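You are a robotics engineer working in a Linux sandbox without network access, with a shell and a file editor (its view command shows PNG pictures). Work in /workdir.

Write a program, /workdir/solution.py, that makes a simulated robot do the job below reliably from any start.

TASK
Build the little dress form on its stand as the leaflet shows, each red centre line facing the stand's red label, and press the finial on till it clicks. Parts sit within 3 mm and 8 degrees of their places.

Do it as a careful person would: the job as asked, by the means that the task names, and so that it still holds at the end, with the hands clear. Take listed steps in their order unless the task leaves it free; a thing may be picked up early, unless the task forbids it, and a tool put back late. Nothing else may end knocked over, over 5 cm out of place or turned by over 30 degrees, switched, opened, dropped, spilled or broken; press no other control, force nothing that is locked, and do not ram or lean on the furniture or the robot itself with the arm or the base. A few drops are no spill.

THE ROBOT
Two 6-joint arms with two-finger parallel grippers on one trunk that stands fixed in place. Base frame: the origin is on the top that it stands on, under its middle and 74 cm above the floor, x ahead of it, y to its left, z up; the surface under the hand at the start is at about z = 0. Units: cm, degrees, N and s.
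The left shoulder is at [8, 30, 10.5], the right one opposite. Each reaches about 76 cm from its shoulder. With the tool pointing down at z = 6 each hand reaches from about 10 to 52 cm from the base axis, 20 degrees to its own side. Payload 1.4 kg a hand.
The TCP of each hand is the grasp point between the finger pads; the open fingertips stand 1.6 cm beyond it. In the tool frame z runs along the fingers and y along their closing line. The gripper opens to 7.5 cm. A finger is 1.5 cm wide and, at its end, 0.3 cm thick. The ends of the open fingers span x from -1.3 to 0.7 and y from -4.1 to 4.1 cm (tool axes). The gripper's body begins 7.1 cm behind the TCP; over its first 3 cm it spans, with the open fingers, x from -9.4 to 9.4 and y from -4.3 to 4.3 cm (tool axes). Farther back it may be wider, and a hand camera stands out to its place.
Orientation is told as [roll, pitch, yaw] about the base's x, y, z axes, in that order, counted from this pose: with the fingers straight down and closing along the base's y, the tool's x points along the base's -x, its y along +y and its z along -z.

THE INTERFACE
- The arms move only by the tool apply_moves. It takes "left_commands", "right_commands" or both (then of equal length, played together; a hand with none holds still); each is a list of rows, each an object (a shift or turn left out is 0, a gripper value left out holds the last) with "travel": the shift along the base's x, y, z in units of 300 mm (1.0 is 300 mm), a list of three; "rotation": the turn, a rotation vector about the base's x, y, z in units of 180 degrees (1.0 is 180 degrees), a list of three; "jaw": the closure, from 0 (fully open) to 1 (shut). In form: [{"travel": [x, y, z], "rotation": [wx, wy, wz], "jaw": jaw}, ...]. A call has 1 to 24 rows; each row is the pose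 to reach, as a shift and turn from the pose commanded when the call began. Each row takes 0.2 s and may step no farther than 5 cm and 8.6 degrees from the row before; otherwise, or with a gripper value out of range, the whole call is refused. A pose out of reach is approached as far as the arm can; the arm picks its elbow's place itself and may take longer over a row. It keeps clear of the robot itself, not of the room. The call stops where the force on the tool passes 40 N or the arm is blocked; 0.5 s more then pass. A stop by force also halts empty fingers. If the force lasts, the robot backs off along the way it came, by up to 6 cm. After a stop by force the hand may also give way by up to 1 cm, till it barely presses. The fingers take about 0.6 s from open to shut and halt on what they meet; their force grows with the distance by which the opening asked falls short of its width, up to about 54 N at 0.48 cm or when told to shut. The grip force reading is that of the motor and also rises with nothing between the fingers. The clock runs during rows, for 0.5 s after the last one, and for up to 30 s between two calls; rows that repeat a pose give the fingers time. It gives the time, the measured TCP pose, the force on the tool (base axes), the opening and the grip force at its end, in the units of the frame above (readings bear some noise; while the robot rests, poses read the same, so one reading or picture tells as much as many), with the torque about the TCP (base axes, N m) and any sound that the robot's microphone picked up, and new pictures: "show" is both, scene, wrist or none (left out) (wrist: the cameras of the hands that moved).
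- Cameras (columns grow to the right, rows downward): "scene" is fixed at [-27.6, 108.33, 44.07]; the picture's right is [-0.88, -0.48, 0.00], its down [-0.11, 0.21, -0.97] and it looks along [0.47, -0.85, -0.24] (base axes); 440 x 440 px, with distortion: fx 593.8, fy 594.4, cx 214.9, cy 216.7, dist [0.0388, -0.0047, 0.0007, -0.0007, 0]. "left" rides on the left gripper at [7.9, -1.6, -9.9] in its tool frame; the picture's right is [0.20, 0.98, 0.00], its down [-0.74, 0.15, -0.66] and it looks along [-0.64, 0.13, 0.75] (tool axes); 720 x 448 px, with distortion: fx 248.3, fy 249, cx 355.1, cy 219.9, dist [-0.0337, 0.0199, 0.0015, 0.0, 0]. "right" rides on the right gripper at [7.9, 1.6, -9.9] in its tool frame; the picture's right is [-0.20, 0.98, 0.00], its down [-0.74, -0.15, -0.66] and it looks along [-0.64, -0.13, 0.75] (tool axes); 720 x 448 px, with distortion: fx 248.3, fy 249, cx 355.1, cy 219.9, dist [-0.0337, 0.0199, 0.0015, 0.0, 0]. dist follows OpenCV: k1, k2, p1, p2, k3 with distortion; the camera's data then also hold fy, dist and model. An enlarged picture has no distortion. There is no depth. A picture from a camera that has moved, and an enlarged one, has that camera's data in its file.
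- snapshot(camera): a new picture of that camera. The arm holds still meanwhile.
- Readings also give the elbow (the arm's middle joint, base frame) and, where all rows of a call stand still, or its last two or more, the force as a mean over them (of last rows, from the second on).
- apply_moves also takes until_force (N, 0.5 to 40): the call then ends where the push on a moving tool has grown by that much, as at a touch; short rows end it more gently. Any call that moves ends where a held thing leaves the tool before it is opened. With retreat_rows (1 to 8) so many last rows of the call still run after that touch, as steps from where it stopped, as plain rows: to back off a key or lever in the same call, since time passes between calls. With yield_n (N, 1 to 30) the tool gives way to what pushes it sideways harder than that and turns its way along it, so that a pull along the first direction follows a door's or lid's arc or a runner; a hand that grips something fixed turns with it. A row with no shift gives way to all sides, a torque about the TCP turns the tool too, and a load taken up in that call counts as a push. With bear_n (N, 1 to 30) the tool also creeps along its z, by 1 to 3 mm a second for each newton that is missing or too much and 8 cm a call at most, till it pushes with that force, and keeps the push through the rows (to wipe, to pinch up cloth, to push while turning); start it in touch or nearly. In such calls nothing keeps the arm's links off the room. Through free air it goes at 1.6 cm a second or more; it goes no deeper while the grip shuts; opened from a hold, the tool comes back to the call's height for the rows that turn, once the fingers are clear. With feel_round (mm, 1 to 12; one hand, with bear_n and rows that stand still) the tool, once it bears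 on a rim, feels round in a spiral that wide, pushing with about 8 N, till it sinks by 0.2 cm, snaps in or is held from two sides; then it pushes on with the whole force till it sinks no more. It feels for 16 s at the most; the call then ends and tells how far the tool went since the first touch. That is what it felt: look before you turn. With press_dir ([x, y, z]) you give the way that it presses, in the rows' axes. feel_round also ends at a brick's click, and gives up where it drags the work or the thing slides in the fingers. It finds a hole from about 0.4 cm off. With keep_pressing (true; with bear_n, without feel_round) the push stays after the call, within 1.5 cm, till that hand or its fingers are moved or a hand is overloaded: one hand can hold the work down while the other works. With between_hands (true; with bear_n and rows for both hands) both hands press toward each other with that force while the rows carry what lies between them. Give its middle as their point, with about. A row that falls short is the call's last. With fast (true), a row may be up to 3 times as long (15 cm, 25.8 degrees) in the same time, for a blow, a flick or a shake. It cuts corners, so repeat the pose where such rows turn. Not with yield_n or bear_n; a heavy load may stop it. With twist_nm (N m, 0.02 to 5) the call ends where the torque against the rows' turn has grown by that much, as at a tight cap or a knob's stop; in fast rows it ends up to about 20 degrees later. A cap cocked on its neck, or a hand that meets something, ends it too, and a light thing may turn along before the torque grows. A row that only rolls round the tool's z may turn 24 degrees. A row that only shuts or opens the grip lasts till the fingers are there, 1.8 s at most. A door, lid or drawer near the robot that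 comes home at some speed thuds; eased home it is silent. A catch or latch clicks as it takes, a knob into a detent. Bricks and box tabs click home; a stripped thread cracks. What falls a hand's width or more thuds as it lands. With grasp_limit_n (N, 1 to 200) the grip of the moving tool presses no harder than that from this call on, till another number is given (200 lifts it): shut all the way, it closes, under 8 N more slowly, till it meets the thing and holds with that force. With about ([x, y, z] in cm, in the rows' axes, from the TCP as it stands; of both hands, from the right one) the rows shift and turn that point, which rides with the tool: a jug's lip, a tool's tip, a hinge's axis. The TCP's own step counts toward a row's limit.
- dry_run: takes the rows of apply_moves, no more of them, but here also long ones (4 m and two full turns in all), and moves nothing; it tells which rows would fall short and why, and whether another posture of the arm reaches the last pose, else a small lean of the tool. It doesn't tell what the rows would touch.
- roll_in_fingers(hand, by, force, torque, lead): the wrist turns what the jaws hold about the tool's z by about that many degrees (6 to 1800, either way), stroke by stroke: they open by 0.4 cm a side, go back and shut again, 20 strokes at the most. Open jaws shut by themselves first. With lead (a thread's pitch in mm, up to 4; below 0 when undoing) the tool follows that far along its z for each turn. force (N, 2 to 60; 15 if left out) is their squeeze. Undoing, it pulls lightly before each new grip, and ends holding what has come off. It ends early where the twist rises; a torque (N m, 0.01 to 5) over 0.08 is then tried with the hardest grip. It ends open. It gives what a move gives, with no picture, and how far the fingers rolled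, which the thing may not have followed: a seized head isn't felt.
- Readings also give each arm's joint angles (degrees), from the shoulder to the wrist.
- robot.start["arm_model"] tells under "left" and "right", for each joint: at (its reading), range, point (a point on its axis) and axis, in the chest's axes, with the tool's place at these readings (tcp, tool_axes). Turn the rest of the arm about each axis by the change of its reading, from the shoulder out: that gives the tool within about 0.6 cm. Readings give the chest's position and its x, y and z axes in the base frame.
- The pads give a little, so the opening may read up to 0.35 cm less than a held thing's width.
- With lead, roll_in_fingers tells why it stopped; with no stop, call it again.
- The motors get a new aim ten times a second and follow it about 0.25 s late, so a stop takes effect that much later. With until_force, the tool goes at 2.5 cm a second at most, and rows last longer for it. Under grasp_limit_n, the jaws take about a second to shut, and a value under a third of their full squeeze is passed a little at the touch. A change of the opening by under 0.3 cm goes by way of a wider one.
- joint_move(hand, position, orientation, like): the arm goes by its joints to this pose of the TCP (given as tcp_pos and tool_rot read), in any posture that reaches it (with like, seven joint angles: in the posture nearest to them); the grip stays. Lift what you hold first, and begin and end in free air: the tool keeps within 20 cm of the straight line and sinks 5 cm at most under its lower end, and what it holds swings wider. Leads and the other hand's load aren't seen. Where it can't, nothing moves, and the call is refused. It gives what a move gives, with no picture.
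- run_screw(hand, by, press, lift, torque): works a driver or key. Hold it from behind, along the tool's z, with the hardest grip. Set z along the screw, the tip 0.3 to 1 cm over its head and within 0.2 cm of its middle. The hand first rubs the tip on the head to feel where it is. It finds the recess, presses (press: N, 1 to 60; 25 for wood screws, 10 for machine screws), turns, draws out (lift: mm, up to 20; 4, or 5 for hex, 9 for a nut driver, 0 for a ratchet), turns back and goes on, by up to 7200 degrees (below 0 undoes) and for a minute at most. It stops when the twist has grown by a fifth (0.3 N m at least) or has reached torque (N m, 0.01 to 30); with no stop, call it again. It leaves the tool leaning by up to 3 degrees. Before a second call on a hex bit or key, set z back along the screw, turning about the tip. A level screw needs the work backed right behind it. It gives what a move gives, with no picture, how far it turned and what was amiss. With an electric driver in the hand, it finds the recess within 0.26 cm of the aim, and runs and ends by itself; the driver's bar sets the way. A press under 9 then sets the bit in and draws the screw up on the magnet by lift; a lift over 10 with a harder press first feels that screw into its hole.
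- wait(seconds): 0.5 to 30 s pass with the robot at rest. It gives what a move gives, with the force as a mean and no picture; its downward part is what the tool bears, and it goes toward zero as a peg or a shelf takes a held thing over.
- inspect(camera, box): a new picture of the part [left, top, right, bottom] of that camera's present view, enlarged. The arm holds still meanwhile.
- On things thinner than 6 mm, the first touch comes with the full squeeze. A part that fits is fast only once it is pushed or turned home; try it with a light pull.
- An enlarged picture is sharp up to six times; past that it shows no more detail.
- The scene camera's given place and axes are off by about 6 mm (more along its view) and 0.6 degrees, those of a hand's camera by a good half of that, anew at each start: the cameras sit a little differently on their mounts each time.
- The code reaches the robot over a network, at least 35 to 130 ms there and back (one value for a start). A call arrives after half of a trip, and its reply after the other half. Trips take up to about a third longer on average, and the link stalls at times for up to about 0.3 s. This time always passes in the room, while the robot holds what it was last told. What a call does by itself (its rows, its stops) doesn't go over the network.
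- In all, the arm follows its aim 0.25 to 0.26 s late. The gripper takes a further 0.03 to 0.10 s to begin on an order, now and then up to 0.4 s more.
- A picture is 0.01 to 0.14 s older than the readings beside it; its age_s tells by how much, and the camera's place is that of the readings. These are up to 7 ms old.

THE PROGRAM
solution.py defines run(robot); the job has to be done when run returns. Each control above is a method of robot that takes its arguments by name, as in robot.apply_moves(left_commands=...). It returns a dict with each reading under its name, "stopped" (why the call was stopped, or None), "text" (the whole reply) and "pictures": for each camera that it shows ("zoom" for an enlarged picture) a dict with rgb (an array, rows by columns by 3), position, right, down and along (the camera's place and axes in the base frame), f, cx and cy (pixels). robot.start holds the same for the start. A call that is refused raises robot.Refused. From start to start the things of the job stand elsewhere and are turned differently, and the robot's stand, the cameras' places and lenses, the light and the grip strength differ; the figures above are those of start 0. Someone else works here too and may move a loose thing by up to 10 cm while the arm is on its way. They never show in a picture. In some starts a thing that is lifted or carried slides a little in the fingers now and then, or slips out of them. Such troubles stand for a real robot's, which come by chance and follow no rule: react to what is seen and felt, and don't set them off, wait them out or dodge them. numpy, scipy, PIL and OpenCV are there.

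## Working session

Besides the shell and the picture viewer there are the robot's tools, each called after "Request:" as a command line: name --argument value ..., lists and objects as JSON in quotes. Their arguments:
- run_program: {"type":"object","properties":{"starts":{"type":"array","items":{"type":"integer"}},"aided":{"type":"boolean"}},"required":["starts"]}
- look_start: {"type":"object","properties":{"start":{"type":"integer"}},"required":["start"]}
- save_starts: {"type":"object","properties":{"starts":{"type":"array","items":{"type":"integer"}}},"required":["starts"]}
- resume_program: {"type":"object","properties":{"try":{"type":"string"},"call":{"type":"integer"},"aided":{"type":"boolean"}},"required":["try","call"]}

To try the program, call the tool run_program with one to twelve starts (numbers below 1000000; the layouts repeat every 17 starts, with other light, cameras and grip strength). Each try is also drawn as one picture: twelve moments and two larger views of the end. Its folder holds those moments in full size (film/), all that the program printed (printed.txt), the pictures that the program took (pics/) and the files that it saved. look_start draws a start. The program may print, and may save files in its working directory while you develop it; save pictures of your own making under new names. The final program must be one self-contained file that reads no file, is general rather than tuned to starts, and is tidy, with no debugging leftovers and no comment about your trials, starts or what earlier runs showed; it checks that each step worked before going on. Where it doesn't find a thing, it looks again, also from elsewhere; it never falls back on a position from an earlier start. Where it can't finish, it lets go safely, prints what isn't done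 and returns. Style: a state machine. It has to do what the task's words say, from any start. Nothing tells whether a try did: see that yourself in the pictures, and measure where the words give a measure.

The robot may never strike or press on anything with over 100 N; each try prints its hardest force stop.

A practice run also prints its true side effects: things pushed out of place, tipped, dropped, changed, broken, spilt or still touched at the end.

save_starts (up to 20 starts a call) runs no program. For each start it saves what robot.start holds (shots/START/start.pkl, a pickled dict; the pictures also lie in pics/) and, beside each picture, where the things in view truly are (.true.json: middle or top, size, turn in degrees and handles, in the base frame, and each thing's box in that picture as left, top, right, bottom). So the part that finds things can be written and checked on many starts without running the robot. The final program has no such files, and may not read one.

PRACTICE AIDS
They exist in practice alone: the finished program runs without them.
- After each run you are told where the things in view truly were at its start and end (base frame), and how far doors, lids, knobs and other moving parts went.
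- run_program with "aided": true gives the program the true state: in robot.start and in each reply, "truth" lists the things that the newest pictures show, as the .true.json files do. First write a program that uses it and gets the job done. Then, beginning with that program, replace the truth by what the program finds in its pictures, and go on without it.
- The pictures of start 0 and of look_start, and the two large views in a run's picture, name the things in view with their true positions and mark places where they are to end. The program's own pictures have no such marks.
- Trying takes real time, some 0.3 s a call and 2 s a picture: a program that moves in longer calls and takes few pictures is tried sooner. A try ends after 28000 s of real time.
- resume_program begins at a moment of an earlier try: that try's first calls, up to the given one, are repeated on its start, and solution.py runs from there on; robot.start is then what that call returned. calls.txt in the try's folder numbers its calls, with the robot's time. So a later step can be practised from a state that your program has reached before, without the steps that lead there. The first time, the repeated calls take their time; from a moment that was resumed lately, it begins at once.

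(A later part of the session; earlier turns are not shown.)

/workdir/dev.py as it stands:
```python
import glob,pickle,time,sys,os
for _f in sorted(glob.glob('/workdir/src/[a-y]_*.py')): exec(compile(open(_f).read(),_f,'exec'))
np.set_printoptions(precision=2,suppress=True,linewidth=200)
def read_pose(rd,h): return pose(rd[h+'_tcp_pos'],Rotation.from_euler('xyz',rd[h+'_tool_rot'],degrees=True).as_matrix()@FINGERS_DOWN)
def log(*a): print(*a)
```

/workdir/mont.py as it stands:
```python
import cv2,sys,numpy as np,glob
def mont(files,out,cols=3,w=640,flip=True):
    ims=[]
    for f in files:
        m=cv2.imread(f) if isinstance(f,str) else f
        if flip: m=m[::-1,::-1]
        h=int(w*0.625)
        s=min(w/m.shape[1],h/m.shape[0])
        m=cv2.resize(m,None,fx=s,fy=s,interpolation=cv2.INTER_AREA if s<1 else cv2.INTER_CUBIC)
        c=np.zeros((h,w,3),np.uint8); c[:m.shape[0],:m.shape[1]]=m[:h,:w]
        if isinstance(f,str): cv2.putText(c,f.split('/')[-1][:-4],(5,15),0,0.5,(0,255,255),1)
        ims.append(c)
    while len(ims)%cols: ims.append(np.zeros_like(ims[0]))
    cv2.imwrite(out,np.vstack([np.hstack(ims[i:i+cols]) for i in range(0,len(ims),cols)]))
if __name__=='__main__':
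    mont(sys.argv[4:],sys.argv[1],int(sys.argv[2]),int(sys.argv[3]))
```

View /tmp/end38.png

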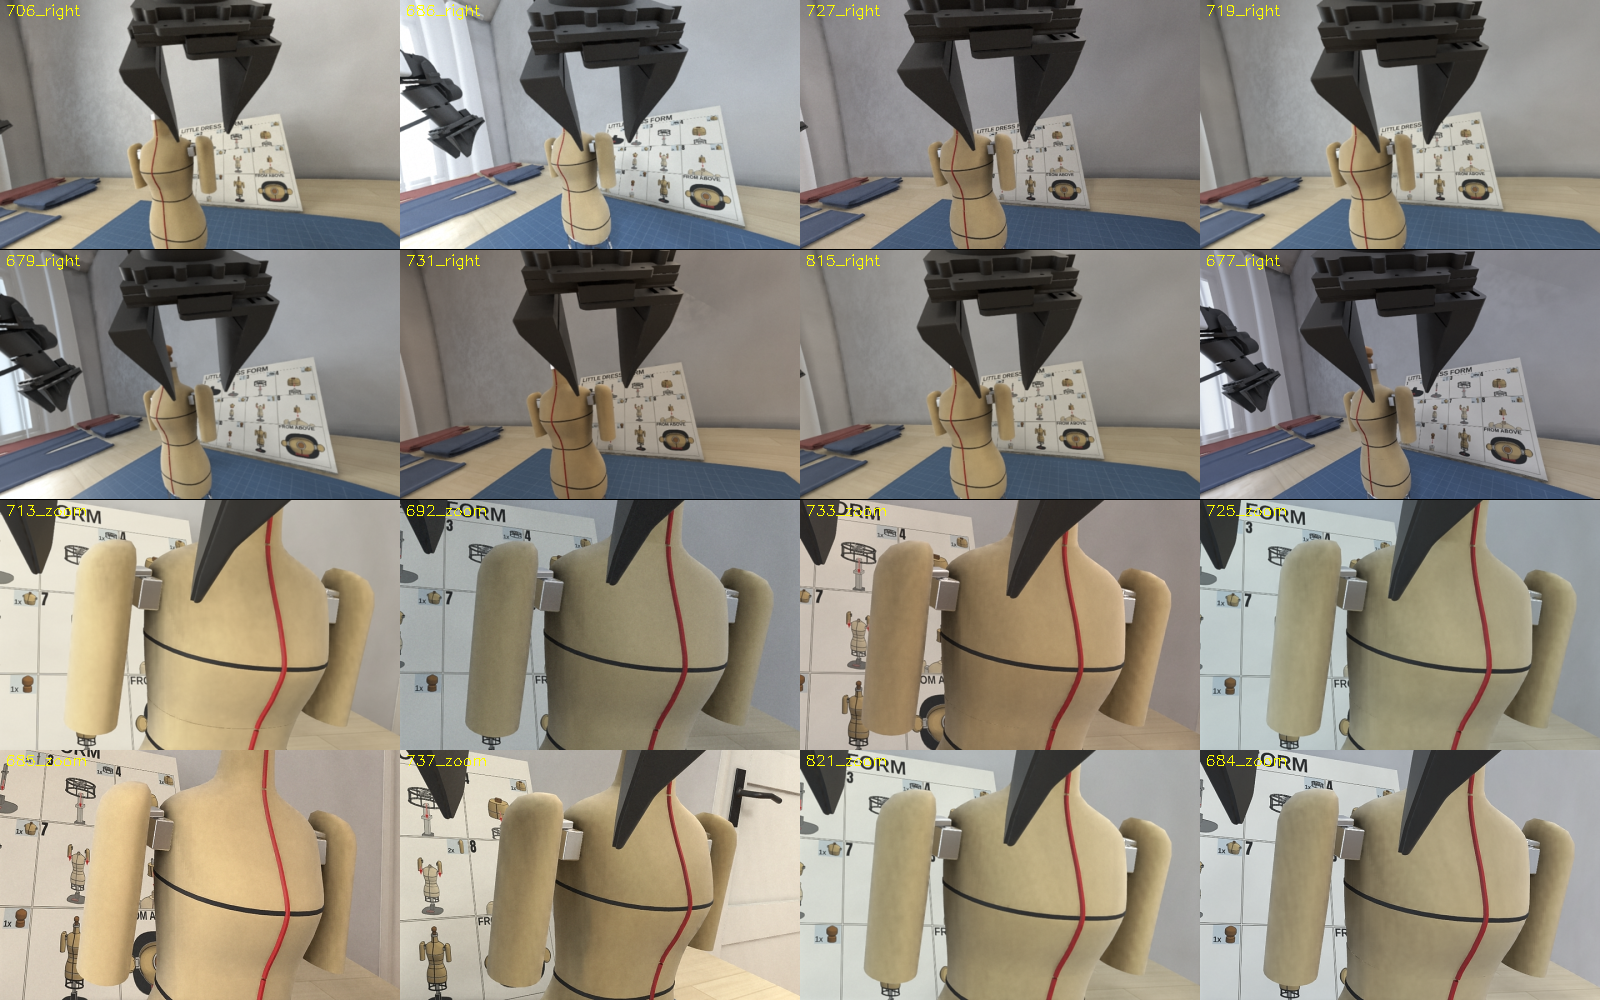

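```bash
cd /workdir && P=runs/038_start1027/pics; python mont.py /tmp/c27.png 3 560 $P/216_zoom.png $P/217_zoom.png $P/242_zoom.png $P/243_zoom.png $(ls $P/*zoom.png | tail -4 | head -2); grep -c . runs/038_start1027/calls.txt; sed -n 1,5p runs/038_start1033/calls.txt
```

```text
663
1 3.8 s apply_moves
2 4.9 s wait
3 4.9 s snapshot
4 8.6 s apply_moves
5 9.7 s wait
```

View /tmp/c27.png

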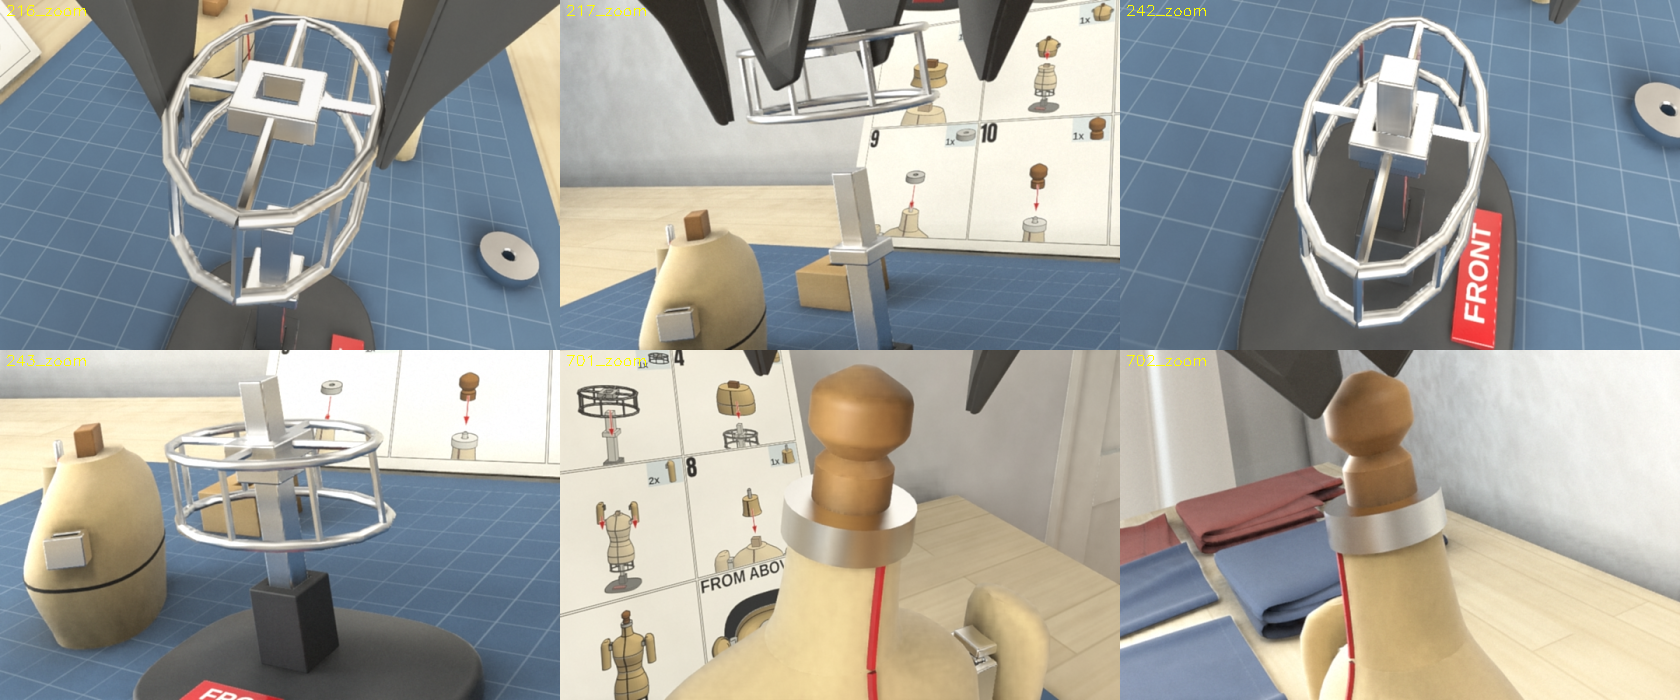

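Request:
run_program --starts '[1035,1036,1037,1038,1039,1040,1041,1042]'

```text
start 1035: the program ran to its end; ended at 1010 s after 735 calls; force stops 0; side effects: none; picture: runs/039_start1035/film.png
truly, at the start (base frame, cm): square form pole middle [45.6, 11.0, 5.4], turned -90.0 degrees; skirt cage middle [19.2, 10.0, 2.1], turned -38.0 degrees; hip section middle [45.1, -1.9, 4.0], turned -87.0 degrees; waist section middle [47.2, 29.3, 2.8], turned -167.0 degrees; bust section middle [36.2, 10.0, 4.8], turned -23.0 degrees; neck section middle [36.6, -21.2, 2.5], turned 15.0 degrees; form arm middle [19.5, 0.5, 4.2], turned -30.0 degrees; form arm middle [10.7, -13.9, 3.6], turned 68.0 degrees; neck plate middle [37.2, -13.6, 1.0], turned -46.0 degrees; wooden finial middle [49.3, 9.2, 2.1], turned 91.0 degrees; blue project board middle [35.6, -2.0, 1.4], turned -90.0 degrees; small form stand middle [31.6, -2.0, 2.6], turned -90.0 degrees; dress form leaflet middle [65.4, -2.0, 13.3], turned -90.0 degrees
truly, at the end (base frame, cm): square form pole middle [31.6, -2.0, 6.8], turned -180.0 degrees; skirt cage middle [31.6, -2.0, 8.1], turned -91.0 degrees; hip section middle [31.8, -2.0, 13.0], turned -91.0 degrees; waist section middle [31.6, -2.0, 17.4], turned -92.0 degrees; bust section middle [31.2, -2.0, 22.6], turned -92.0 degrees; neck section middle [31.6, -2.0, 27.5], turned -92.0 degrees; form arm middle [31.8, 3.8, 21.3], turned 88.0 degrees; form arm middle [31.3, -7.9, 21.3], turned -92.0 degrees; neck plate middle [31.6, -2.0, 28.4], turned -12.0 degrees; wooden finial middle [31.6, -2.0, 30.3], turned 74.0 degrees
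The form is built and the finial has clicked.

start 1036: the program ran to its end; ended at 943 s after 653 calls; force stops 0; side effects: none; picture: runs/039_start1036/film.png
truly, at the start (base frame, cm): square form pole middle [45.6, 21.0, 5.4], turned -90.0 degrees; hip section middle [28.5, -8.0, 4.0], turned -53.0 degrees; waist section middle [37.6, 38.2, 2.8], turned -3.0 degrees; bust section middle [43.0, 29.9, 4.8], turned -161.0 degrees; neck section middle [35.2, -17.8, 2.5], turned 137.0 degrees; form arm middle [22.3, -23.8, 4.2], turned -35.0 degrees; form arm middle [37.1, 21.5, 4.2], turned -71.0 degrees; neck plate middle [42.2, -2.4, 1.0], turned 88.0 degrees; wooden finial middle [17.9, -8.4, 2.1], turned -30.0 degrees; blue project board middle [35.6, 8.0, 1.4], turned -90.0 degrees; small form stand middle [31.6, 8.0, 2.6], turned -90.0 degrees; dress form leaflet middle [65.4, 8.0, 13.3], turned -90.0 degrees
truly, at the end (base frame, cm): skirt cage middle [31.6, 8.0, 8.1], turned 90.0 degrees; hip section middle [31.8, 8.0, 13.0], turned -90.0 degrees; waist section middle [31.6, 8.0, 17.4], turned -90.0 degrees; bust section middle [31.2, 8.1, 22.6], turned -90.0 degrees; neck section middle [31.6, 8.1, 27.5], turned -90.0 degrees; form arm middle [31.6, 2.2, 21.3], turned -90.0 degrees; form arm middle [31.6, 13.9, 21.3], turned 90.0 degrees
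The form is built and the finial has clicked.

start 1037: the program ran to its end; ended at 829 s after 569 calls; force stops 0; side effects: none; picture: runs/039_start1037/film.png
truly, at the start (base frame, cm): square form pole middle [45.6, 11.0, 5.4], turned -90.0 degrees; hip section middle [46.6, -8.8, 4.0], turned -180.0 degrees; waist section middle [8.8, -10.3, 2.2], turned -83.0 degrees; bust section middle [34.6, 23.6, 4.8], turned -16.0 degrees; neck section middle [37.6, -31.8, 2.5], turned -88.0 degrees; form arm middle [52.2, -21.3, 4.2], turned -79.0 degrees; form arm middle [33.8, 37.1, 3.6], turned 0.0 degrees; neck plate middle [19.7, -15.8, 1.0], turned 92.0 degrees; wooden finial middle [49.0, -34.2, 2.1], turned -135.0 degrees; blue project board middle [35.6, -2.0, 1.4], turned -90.0 degrees; small form stand middle [31.6, -2.0, 2.6], turned -90.0 degrees; dress form leaflet middle [65.4, -2.0, 13.3], turned -90.0 degrees
truly, at the end (base frame, cm): square form pole middle [31.6, -2.0, 6.8], turned -180.0 degrees; skirt cage middle [31.6, -2.0, 8.1], turned -90.0 degrees; hip section middle [31.8, -2.0, 13.0], turned -89.0 degrees; waist section middle [31.6, -2.0, 17.4], turned -89.0 degrees; bust section middle [31.2, -2.0, 22.6], turned -89.0 degrees; neck section middle [31.6, -2.0, 27.5], turned -88.0 degrees; form arm middle [31.7, -7.9, 21.3], turned -89.0 degrees; form arm middle [31.5, 3.9, 21.3], turned 91.0 degrees
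The form is built and the finial has clicked.

start 1038: the program ran to its end; ended at 895 s after 625 calls; force stops 0; side effects: none; picture: runs/039_start1038/film.png
truly, at the start (base frame, cm): square form pole middle [45.6, 31.0, 5.4], turned -90.0 degrees; skirt cage middle [19.0, 35.7, 2.1], turned -25.0 degrees; hip section middle [42.3, -16.5, 4.0], turned -103.0 degrees; waist section middle [38.1, 43.4, 2.8], turned -58.0 degrees; bust section middle [45.3, 19.0, 4.8], turned -166.0 degrees; neck section middle [32.2, 31.7, 2.5], turned 29.0 degrees; form arm middle [24.2, -20.8, 3.6], turned 100.0 degrees; form arm middle [19.3, 50.0, 4.2], turned 136.0 degrees; neck plate middle [17.2, -5.4, 1.0], turned 39.0 degrees; wooden finial middle [28.7, -12.4, 2.1], turned -167.0 degrees; blue project board middle [35.6, 18.0, 1.4], turned -90.0 degrees; small form stand middle [31.6, 18.0, 2.6], turned -90.0 degrees; dress form leaflet middle [65.6, 16.4, 13.3], turned -90.0 degrees
truly, at the end (base frame, cm): square form pole middle [31.6, 18.0, 6.8], turned -90.0 degrees; skirt cage middle [31.6, 18.0, 8.1], turned -90.0 degrees; hip section middle [31.8, 18.0, 13.0], turned -89.0 degrees; waist section middle [31.5, 18.0, 17.4], turned -89.0 degrees; bust section middle [31.2, 17.9, 22.6], turned -89.0 degrees; neck section middle [31.6, 17.9, 27.5], turned -89.0 degrees; form arm middle [31.7, 12.1, 21.3], turned -89.0 degrees; form arm middle [31.5, 23.8, 21.3], turned 91.0 degrees; neck plate middle [31.6, 17.9, 28.4], turned 77.0 degrees; wooden finial middle [31.6, 17.9, 30.3], turned -128.0 degrees; small form stand middle [31.6, 18.0, 2.6], turned -90.0 degrees; blue project board middle [35.6, 18.0, 1.4], turned -90.0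 degrees
The form is built and the finial has clicked.

start 1039: the program ran to its end; ended at 1173 s after 648 calls; force stops 0; side effects: none; picture: runs/039_start1039/film.png
truly, at the start (base frame, cm): square form pole middle [45.6, 21.0, 5.4], turned -90.0 degrees; skirt cage middle [48.2, 13.8, 2.1], turned -98.0 degrees; hip section middle [47.1, -24.3, 4.0], turned 159.0 degrees; waist section middle [44.9, 39.6, 2.8], turned -89.0 degrees; bust section middle [19.9, 35.7, 4.8], turned 70.0 degrees; form arm middle [47.2, 2.0, 4.2], turned -167.0 degrees; form arm middle [52.0, 30.0, 4.2], turned -52.0 degrees; neck plate middle [32.3, -24.0, 1.0], turned -48.0 degrees; wooden finial middle [40.7, 9.8, 2.1], turned -11.0 degrees; blue project board middle [35.6, 8.0, 1.4], turned -90.0 degrees; small form stand middle [31.6, 8.0, 2.6], turned -90.0 degrees
truly, at the end (base frame, cm): square form pole middle [31.6, 8.0, 6.8], turned -90.0 degrees; skirt cage middle [31.6, 8.0, 8.1], turned -90.0 degrees; hip section middle [31.8, 8.0, 13.0], turned -91.0 degrees; waist section middle [31.5, 8.0, 17.4], turned -91.0 degrees; bust section middle [31.2, 8.0, 22.6], turned -91.0 degrees; form arm middle [47.2, 2.0, 4.2], turned -167.0 degrees; form arm middle [52.0, 30.0, 4.2], turned -52.0 degrees; neck plate middle [32.3, -24.0, 1.0], turned -48.0 degrees; wooden finial middle [36.5, 33.1, 2.1], turned 9.0 degrees
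Not done: first arm, second arm, neck, plate, finial not in place (None).

start 1040: the program ran to its end; ended at 954 s after 693 calls; force stops 0; side effects: none; picture: runs/039_start1040/film.png
truly, at the start (base frame, cm): square form pole middle [45.6, 21.0, 5.4], turned -90.0 degrees; hip section middle [49.1, -18.9, 4.0], turned 121.0 degrees; waist section middle [32.0, 26.5, 2.8], turned -129.0 degrees; bust section middle [40.6, 35.7, 4.8], turned -89.0 degrees; neck section middle [48.8, 11.7, 2.5], turned 19.0 degrees; form arm middle [27.0, -29.8, 3.6], turned 24.0 degrees; form arm middle [35.4, 17.4, 4.2], turned -65.0 degrees; neck plate middle [41.1, -2.2, 1.0], turned -103.0 degrees; wooden finial middle [39.0, -8.3, 2.1], turned 45.0 degrees; blue project board middle [35.6, 8.0, 1.4], turned -90.0 degrees; small form stand middle [31.6, 8.0, 2.6], turned -90.0 degrees; dress form leaflet middle [65.4, 8.0, 13.3], turned -90.0 degrees
truly, at the end (base frame, cm): skirt cage middle [31.6, 8.0, 8.1], turned -91.0 degrees; hip section middle [31.8, 8.0, 13.0], turned -91.0 degrees; waist section middle [31.6, 8.0, 17.4], turned -91.0 degrees; bust section middle [31.2, 7.9, 22.6], turned -91.0 degrees; neck section middle [31.6, 7.9, 27.5], turned -92.0 degrees; form arm middle [31.5, 2.1, 21.3], turned -91.0 degrees; form arm middle [31.7, 13.8, 21.3], turned 89.0 degrees; neck plate middle [31.5, 7.9, 28.4], turned -60.0 degrees; wooden finial middle [31.6, 7.9, 30.3], turned 67.0 degrees
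The form is built and the finial has clicked.

start 1041: the program ran to its end; ended at 911 s after 642 calls; force stops 0; side effects: none; picture: runs/039_start1041/film.png
truly, at the start (base frame, cm): square form pole middle [45.6, 21.0, 5.4], turned -90.0 degrees; skirt cage middle [20.9, 2.4, 2.1], turned 91.0 degrees; hip section middle [35.8, -23.4, 4.0], turned 70.0 degrees; waist section middle [15.9, 15.1, 2.7], turned 109.0 degrees; bust section middle [49.7, 34.2, 4.8], turned 84.0 degrees; neck section middle [11.5, -12.3, 1.9], turned -9.0 degrees; form arm middle [51.1, 1.6, 4.2], turned -147.0 degrees; form arm middle [30.6, 46.2, 3.6], turned -136.0 degrees; wooden finial middle [47.5, -5.4, 2.1], turned 36.0 degrees; blue project board middle [35.6, 8.0, 1.4], turned -90.0 degrees; small form stand middle [31.6, 8.0, 2.6], turned -90.0 degrees; dress form leaflet middle [65.4, 8.0, 13.3], turned -90.0 degrees
truly, at the end (base frame, cm): square form pole middle [31.6, 8.0, 6.8], turned 180.0 degrees; skirt cage middle [31.6, 8.0, 8.1], turned 90.0 degrees; hip section middle [31.8, 7.9, 13.0], turned -90.0 degrees; waist section middle [31.5, 7.9, 17.4], turned -90.0 degrees; bust section middle [31.1, 7.9, 22.6], turned -90.0 degrees; neck section middle [31.5, 7.9, 27.5], turned -90.0 degrees; form arm middle [31.5, 2.0, 21.3], turned -90.0 degrees; form arm middle [31.6, 13.7, 21.3], turned 90.0 degrees; neck plate middle [31.5, 7.9, 28.4], turned -81.0 degrees; wooden finial middle [31.5, 7.9, 30.3], turned 59.0 degrees
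The form is built and the finial has clicked.

start 1042: the program ran to its end; ended at 1067 s after 728 calls; force stops 0; side effects: none; picture: runs/039_start1042/film.png
truly, at the start (base frame, cm): square form pole middle [45.6, 1.0, 5.4], turned -90.0 degrees; skirt cage middle [42.3, 20.9, 2.1], turned 90.0 degrees; hip section middle [23.4, -27.8, 4.0], turned -59.0 degrees; waist section middle [20.8, 11.0, 2.8], turned -121.0 degrees; bust section middle [46.6, -7.7, 4.8], turned -139.0 degrees; neck section middle [31.2, -0.7, 2.5], turned -102.0 degrees; form arm middle [11.6, -17.2, 1.4], turned 87.0 degrees; form arm middle [27.6, 24.8, 3.6], turned 32.0 degrees; neck plate middle [23.6, -0.7, 1.0], turned -32.0 degrees; wooden finial middle [24.1, -10.1, 2.1], turned -177.0 degrees; blue project board middle [35.6, -12.0, 1.4], turned -90.0 degrees; small form stand middle [31.6, -12.0, 2.6], turned -90.0 degrees; dress form leaflet middle [65.8, -11.4, 13.3], turned -89.0 degrees
truly, at the end (base frame, cm): square form pole middle [31.6, -12.0, 6.8], turned -180.0 degrees; skirt cage middle [31.6, -12.0, 8.1], turned 90.0 degrees; hip section middle [31.7, -12.0, 13.0], turned -90.0 degrees; waist section middle [31.5, -12.0, 17.4], turned -90.0 degrees; bust section middle [31.1, -12.0, 22.6], turned -90.0 degrees; neck section middle [31.6, -12.0, 27.5], turned -89.0 degrees; form arm middle [31.6, -17.8, 21.3], turned -90.0 degrees; form arm middle [31.5, -6.1, 21.3], turned 90.0 degrees; neck plate middle [31.6, -12.0, 28.4], turned 13.0 degrees; wooden finial middle [31.5, -12.0, 30.3], turned 123.0 degrees; blue denim shorts middle [16.7, 77.0, 0.5], its own corners (two of the hem, then the upper outer ends) [[40.5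, 108.6, 1.3], [40.4, 45.4, 0.8], [-7.4, 57.2, 0.8], [-7.4, 96.5, 1.7]], the middle of its top edge [-7.5, 77.0, 0.4], 100% lying open; small form stand middle [31.6, -12.0, 2.6], turned -90.0 degrees; blue project board middle [35.6, -12.0, 1.4], turned -90.0 degrees
The form is built and the finial has clicked.
```

View /workdir/runs/039_start1039/film.png

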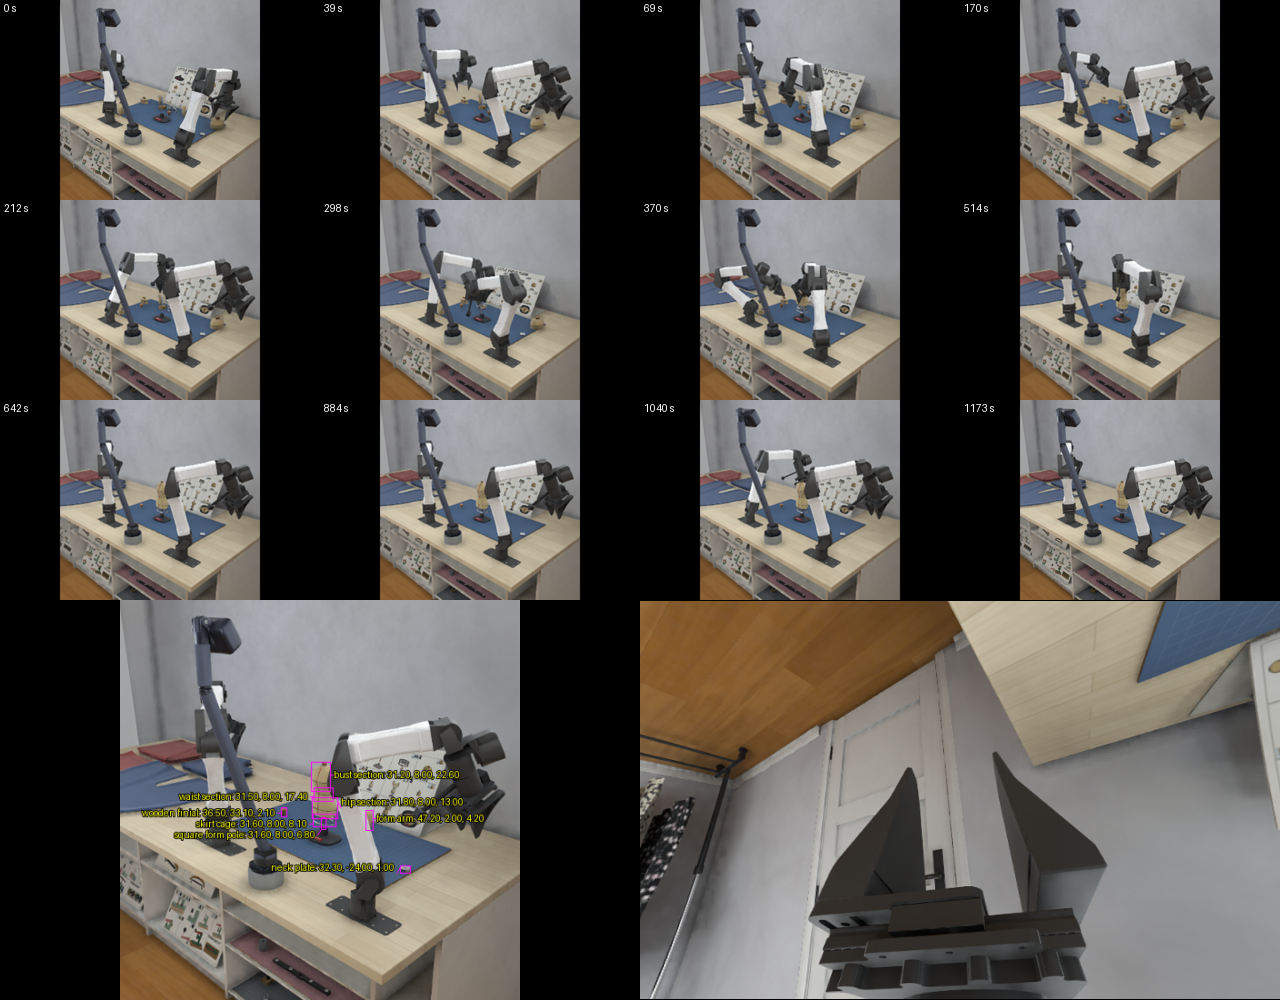

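```bash
cd /workdir; cp solution.py solution_v1.py; cat replay.py; cat mk.sh; cat e7.py; ls runs/039_start1039/pics | grep png | tail -120 | tr '\n' ' '
```

```text
exec(open('/workdir/dev.py').read())
exec(open('/workdir/xlib.py').read())
import json
class Stop(BaseException): pass
class Replay:
    class Refused(Exception): pass
    def __init__(self,run,n,end=10**9,loose=False):
        self.run,self.n,self.end,self.loose=run,n,end,loose
        self.calls=pickle.load(open(run+'/calls.pkl','rb'))
        files=sorted((f for f in os.listdir(run+'/pics') if f.endswith('.png') and not f.startswith('000')),key=lambda f:int(f.split('_')[0]))
        shots=[c[0] for c in self.calls if c[1] in('snapshot','inspect')]
        self.files=dict(zip(shots[::-1],files[::-1])); self.by={c[0]:c for c in self.calls}
        self.start=dict(self.calls[0][3])
        if os.path.exists(run+'/start.pkl'): self.start=pickle.load(open(run+'/start.pkl','rb'))
    def picture(self,f):
        d=json.load(open(self.run+'/pics/'+f[:-4]+'.json')); d['rgb']=cv2.imread(self.run+'/pics/'+f)[...,::-1].copy(); return d
    def __getattr__(self,name):
        def g(**k):
            self.n+=1
            if self.n>self.end or self.n not in self.by: raise Stop('end')
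            if self.by[self.n][1]!=name:
                if name=='apply_moves' and self.loose: self.n-=1; return {}
                while self.loose and self.by[self.n][1] in('apply_moves','wait') and self.by[self.n][1]!=name:
                    JOB[0].rig.readings.update(self.by[self.n][3]); self.n+=1
                if self.by[self.n][1]!=name: raise Stop('diverged at %d: %s vs %s'%(self.n,name,self.by[self.n][1]))
            rep=dict(self.by[self.n][3])
            if self.n in self.files:
                f=self.files[self.n]; rep['pictures']={f[:-4].split('_')[1]:self.picture(f)}
            return rep
        return g
def replay(run,n,end,before=None,loose=True):
    run='/workdir/runs/'+run; os.makedirs('/tmp/rp',exist_ok=True); os.chdir('/tmp/rp')
    path=sorted(glob.glob(run+'/state_%04d_*.pkl'%n))[-1]; r=Replay(run,n,end,loose); job=load(path,r); JOB[0]=job
    if before: before(job)
    try: job.run(State[path[:-4].split('_',3)[-1]])
    except Stop as s: print('STOP',s)
    return job
if __name__=='__main__': replay(sys.argv[1],int(sys.argv[2]),int(sys.argv[3]))
#!/bin/bash
cat src/[a-y]_*.py xlib.py $1 > solution.py
_identify=Eyes.identify
def identify(self,finder):
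    r=self.rig.robot; save('finder_%04d.pkl'%r.n,(self,[m.shot for m in finder.maps],finder.cells),r); _identify(self,finder)
Eyes.identify=identify
def run(robot):
    robot=Counter(robot); pickle.dump(robot.start,open('start.pkl','wb')); job=Job(robot)
    import contextlib
    try:
        with open('log.txt','w',buffering=1) as f, contextlib.redirect_stdout(f): job.run()
    finally:
        pickle.dump(CALLS,open('calls.pkl','wb'))
    job.report()
241_zoom.png 248_zoom.png 249_zoom.png 254_zoom.png 255_zoom.png 260_zoom.png 261_zoom.png 266_zoom.png 267_zoom.png 274_left.png 275_zoom.png 284_left.png 287_right.png 289_zoom.png 290_zoom.png 297_zoom.png 298_zoom.png 303_zoom.png 304_zoom.png 310_zoom.png 311_zoom.png 316_zoom.png 317_zoom.png 322_left.png 323_zoom.png 332_left.png 336_right.png 338_zoom.png 340_zoom.png 345_zoom.png 346_zoom.png 349_zoom.png 350_zoom.png 355_zoom.png 356_zoom.png 361_zoom.png 362_zoom.png 368_right.png 369_zoom.png 376_left.png 380_left.png 383_left.png 390_right.png 391_zoom.png 399_left.png 402_left.png 406_left.png 413_right.png 414_zoom.png 421_left.png 424_left.png 427_left.png 434_right.png 435_zoom.png 442_left.png 445_left.png 449_left.png 455_right.png 456_zoom.png 463_left.png 467_left.png 470_left.png 476_right.png 477_zoom.png 484_left.png 488_left.png 491_left.png 494_left.png 495_zoom.png 501_right.png 502_zoom.png 510_left.png 513_left.png 516_left.png 522_right.png 523_zoom.png 531_left.png 534_left.png 537_left.png 540_left.png 541_zoom.png 547_right.png 548_zoom.png 556_left.png 559_left.png 562_left.png 568_right.png 569_zoom.png 577_left.png 580_left.png 583_left.png 590_right.png 591_zoom.png 598_left.png 601_left.png 606_left.png 609_left.png 610_zoom.png 616_right.png 617_zoom.png 624_left.png 627_left.png 630_left.png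 637_right.png 638_zoom.png 645_left.png 649_left.png 652_left.png 658_right.png 659_zoom.png 667_left.png 670_left.png 673_left.png 676_left.png 677_zoom.png 683_right.png 684_zoom.png 692_left.png 695_left.png 698_left.png 
```

```bash
cd /workdir && P=runs/039_start1039/pics; python mont.py /tmp/l39.png 3 560 $P/368_right.png $P/369_zoom.png $P/376_left.png $P/380_left.png $P/383_left.png $P/391_zoom.png $P/494_left.png $P/495_zoom.png $P/502_zoom.png; cat src/k_eyes.py
```

```text
# ---------------------------------------------------------------- keeping track of things

# Everything that is to be found, in the order in which it is looked for.
KIT = ('stand', 'holder', 'hip', 'bust', 'waist', 'cage', 'pole', 'first arm', 'second arm', 'neck', 'finial', 'plate')

# Nearly round parts show their turn only by a small mark, so they are also fitted from these other turns.
VAGUE_TURNS = {'arm': (-28, -14, 14, 28), 'neck': (-18, -9, 9, 18)}
WIDE_TURNS = {'arm': tuple(range(-48, -313, -24))}

Attempt = collections.namedtuple('Attempt', 'merit share part bases cameras')


def points_of(thing, every=5):
    return carry(thing.pose, thing.shape.skin[::every])


def shows_turn(thing, shots):
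    """Whether anything is in view that tells how the part is turned about its axis; of an arm, only the hook does."""
    if thing.kind == 'arm':
        return sum((shot.outline(thing)[2] == METAL).sum() for shot in shots) > 10
    return thing.kind not in ('plate', 'finial')


def turned_like(at, model):
    return at @ pose(R=rz(-yaw_of(inverse(model) @ at)))


class Eyes:
    """Knows where the things of the kit are, and keeps that in step with what the cameras show."""

    def __init__(self, planner):
        self.planner, self.rig, self.room = planner, planner.rig, planner.room
        self.parts = {}
        self.last_seen = {}
        self.doubted = []

    @property
    def missing(self):
        return [name for name in KIT if name not in self.parts]

    def forget(self, name):
        self.last_seen[name] = thing = self.parts.pop(name)
        if thing in self.room.things:
            self.room.things.remove(thing)

    def calibrate(self):
        """Finds the fingers and the board, and returns the pictures taken for that."""
        arms, taken = list(self.rig.arms.values()), []
        for arm in arms:
            picture = self.rig.robot.start['pictures'][arm.hand]
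            arm.find_fingers(Lens(picture, arm.cast))
            taken.append((arm, arm.snapshot(picture)))
        for turn in (0, 35, -30):
            for arm in arms:
                start = arm.tool
                way = [start, lifted(start @ pose(R=ry(-22)), 6)] if turn == 0 else [start]
                arm.follow([joints_for(arm.hand, T, 9) for T in [*way, lookout(arm.hand, turn)]])
                self.rig.pause()
                taken.append((arm, arm.snapshot()))
                if arm.model.eye is arm.model.mount:
                    arm.find_fingers(taken[-1][1].lens)
            self.room.board = find_board([shot for _, shot in taken])
            if self.room.board is not None:
                for arm, shot in taken[::-1]:
                    arm.locate(shot)
                if all(arm.model.sightings for arm in arms):
                    break
        if not any(arm.model.sightings for arm in arms):
            self.room.board = None
            raise Trouble('the project board is nowhere to be seen')
        self.rig.recentre([shot for _, shot in taken])
        return taken

    def free_arms(self, place):
        """The arms that hold nothing, the one on that side first."""
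        return sorted((arm for arm in self.rig.arms.values() if not arm.load), key=lambda arm: -SIDE[arm.hand] * place[1])

    def look_round(self, scout, arm, looks):
        self.rig.park(arm.other)
        return [(arm, shot) for shot in (scout.look(arm) for _ in range(looks)) if shot]

    def survey(self, taken):
        """Looks over the whole table with both hands and finds what it can."""
        scout = Scout(self.planner, self.room.board[:3, 3], 45, [shot for _, shot in taken])
        for arm in self.rig.arms.values():
            taken = taken + self.look_round(scout, arm, 5)
        for arm, shot in taken:
            if not shot.located:
                arm.locate(shot)
        self.rig.recentre(scout.shots)
        finder = Finder(self.room, self.room.board[:3, 3], 58)
        for shot in scout.shots:
            finder.add(shot)
        self.identify(finder)
        return scout, finder

    def search(self, centre, radius, looks, tools=None):
        """Looks round a place, with one free hand after the other, until nothing is missing."""
        arms = self.free_arms(centre)
        for arm in arms:
            arm.climb()
        self.room.unseen = 10.5
        scout, finder = tools or (Scout(self.planner, centre, radius), Finder(self.room, centre, radius + 10))
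        for arm in arms:
            for _, shot in self.look_round(scout, arm, looks):
                finder.add(shot)
            self.identify(finder)
            if not self.missing:
                break

    def identify(self, finder):
        """Finds missing things in the finder's pictures: first those that surely stand there, then others by a closer look."""
        for effort, name in itertools.product(Effort, self.missing):
            if name in self.parts or effort is Effort.PROPPED and not (name in STEPS and name in self.last_seen):
                continue
            at_a_glance = effort is Effort.UPRIGHT
            for thing, share in itertools.islice(finder.find(kind_of(name), effort), 1 if at_a_glance else 3):
                if share > SURE if at_a_glance else self.holds_up(thing):
                    self.parts[name] = thing
                    self.room.things.append(thing)
                    log('   found', name, thing)
                    break
        if not self.missing:
            self.room.unseen = 0.0

    def holds_up(self, thing):
        """Whether an enlarged picture from close by bears a find out."""
        arm = self.free_arms(thing.middle)[0]
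        self.rig.park(arm.other)
        self.look_from(arm, self.planner.viewpoints(arm, points_of(thing), [arm.other.tool], []))
        enough = SURE if is_lying(thing.pose) else (PRESENT + SURE) / 2
        return self.confirm(thing, arm, enough) is not None and is_possible(self.room, thing)

    def look_from(self, arm, views):
        """Takes a picture from the first of the poses that the arm gets to, or else from where it is; tells which."""
        arrived = any(arm.travel(T, 1) for T in views)
        if not arrived:
            log('   no viewpoint', len(views))
        self.rig.pause()
        arm.snapshot()
        return arrived

    def refit(self, thing, shots, starts, doubt, base=None):
        """Fits a thing, and its base with it, from one start after the other until it shows plainly; tells the support."""
        others = [other for other in self.room.things if other not in (thing, base)]

        def attempt(at, reach, handicap=0):
            part, cameras = thing.moved(at, doubt(thing.moved(at), reach)), [copy.copy(shot) for shot in shots]
            bases = [base.moved(base.pose, spread([0.3, 0.3, 1], [0.16 * reach] * 2 + [0.03]))] if base else []
            fit([part, *bases], cameras, others, [r for r in (1.2, 0.8, 0.45, 0.2, 0.1) if r <= reach])
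            share, merit = support(part, cameras, others + bases)
            return Attempt(merit - handicap, share, part, bases, cameras)

        attempts = []
        for late, (at, reach) in enumerate(starts):
            fresh = [attempt(at, reach, late)]
            part = copy.copy(fresh[0].part)
            if face_front(part, fresh[0].cameras, others + fresh[0].bases):
                fresh.append(attempt(part.pose, reach, late - 4))
            turns = VAGUE_TURNS.get(thing.kind, ()) + WIDE_TURNS.get(thing.kind, ()) * (late == 0)
            attempts += fresh + [attempt(option.part.pose @ pose(R=rz(turn)), 0.5, late + 5 + min(8, abs(turn) / 6))
                                 for option in fresh for turn in turns]
            best = max(attempts, key=lambda option: (option.share > PRESENT, option.merit))
            if late and best.share > PLAIN:
                break
        if not shows_turn(thing, best.cameras) and not shows_turn(best.part, best.cameras):
            best.part.pose = turned_like(best.part.pose, thing.pose)
        log('      refit', thing.kind, '%.2f' % best.share, [best.part, *best.bases], best.cameras, others)
        if best.share > PRESENT:
            for known, fitted in zip([*shots, thing, base], [*best.cameras, best.part, *best.bases]):
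                known.pose = fitted.pose
        return best.share

    def confirm(self, thing, arm, enough=PRESENT):
        """Measures a loose part from close by; tells the error of the arm's pose there, or None if the part is gone."""
        shot = arm.zoom(points_of(thing))
        starts = [(thing.pose, 0.5), (thing.pose, 1.2)]
        share = self.refit(thing, [shot], starts, lambda part, reach: loose_doubt(self.room, part, 8 * reach, 0.6 * reach))
        log('      pinned', is_lying(thing.pose) and '%.2f' % (share - support(thing.moved(thing.pose @ pose(0.6 * EZ)), [shot], [t for t in self.room.things if t is not thing])[0]))
        others = [other for other in self.room.things if other is not thing]
        if share > enough and (not is_lying(thing.pose) or is_pinned(thing, [shot], others)):
            return arm.error_in(shot)
        return None

    def measure_load(self, arm, shots, base=None):
        """Measures how the part lies in the fingers, even if it has slid; tells the error of the arm's pose, or None."""
        held, tool = arm.carried(), arm.tool
        slides = [pose([x, 0, z], ry(turn)) for x, z, turn in
                  [(0, 0, 0), (0, 0.8, 0), (0, 0, 14), (0, 0, -14), (0.8, 0.3, 0), (-0.8, 0.3, 0), (0, 0.5, 28), (0, 0.5, -28)]]
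        starts = [(held.pose, 0.5), (held.pose, 0.8)] + [(tool @ slide @ arm.load.pose, 1.2) for slide in slides]
        for shot in shots:
            shot.doubt = shot.doubt + spread(0.1, 0.05)
        if self.refit(held, shots, starts, lambda part, width: spread(6 * width ** 2, 0.5 * width ** 2), base) <= PRESENT:
            return None
        error = arm.error_in(shots[0])
        arm.load.pose = inverse(tool) @ error @ held.pose
        return error

    def check_round(self, shot):
        """The names of the things that the picture should show and doesn't."""
        edges, gone = EdgeMap(shot), []
        screens = self.room.things + [arm.carried() for arm in self.rig.arms.values() if arm.load]
        for name, thing in self.parts.items():
            if thing in self.room.things and np.linalg.norm(thing.middle - shot.eye) < 36 and self.doubted.count(name) < 2:
                in_view = shot.sees(points_of(thing), [other for other in screens if other is not thing]).mean()
                (hits,), (total,) = edges.match(thing.kind, thing.pose[None], 0.6)
                if in_view > 0.75 and total > 0.7 and thing.pose[2, 3] < 4 and name != 'holder':
                    log('      round', name, '%.2f' % (hits / total))
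                    if hits < 0.2 * total:
                        gone.append(name)
        self.doubted += gone
        return gone
```

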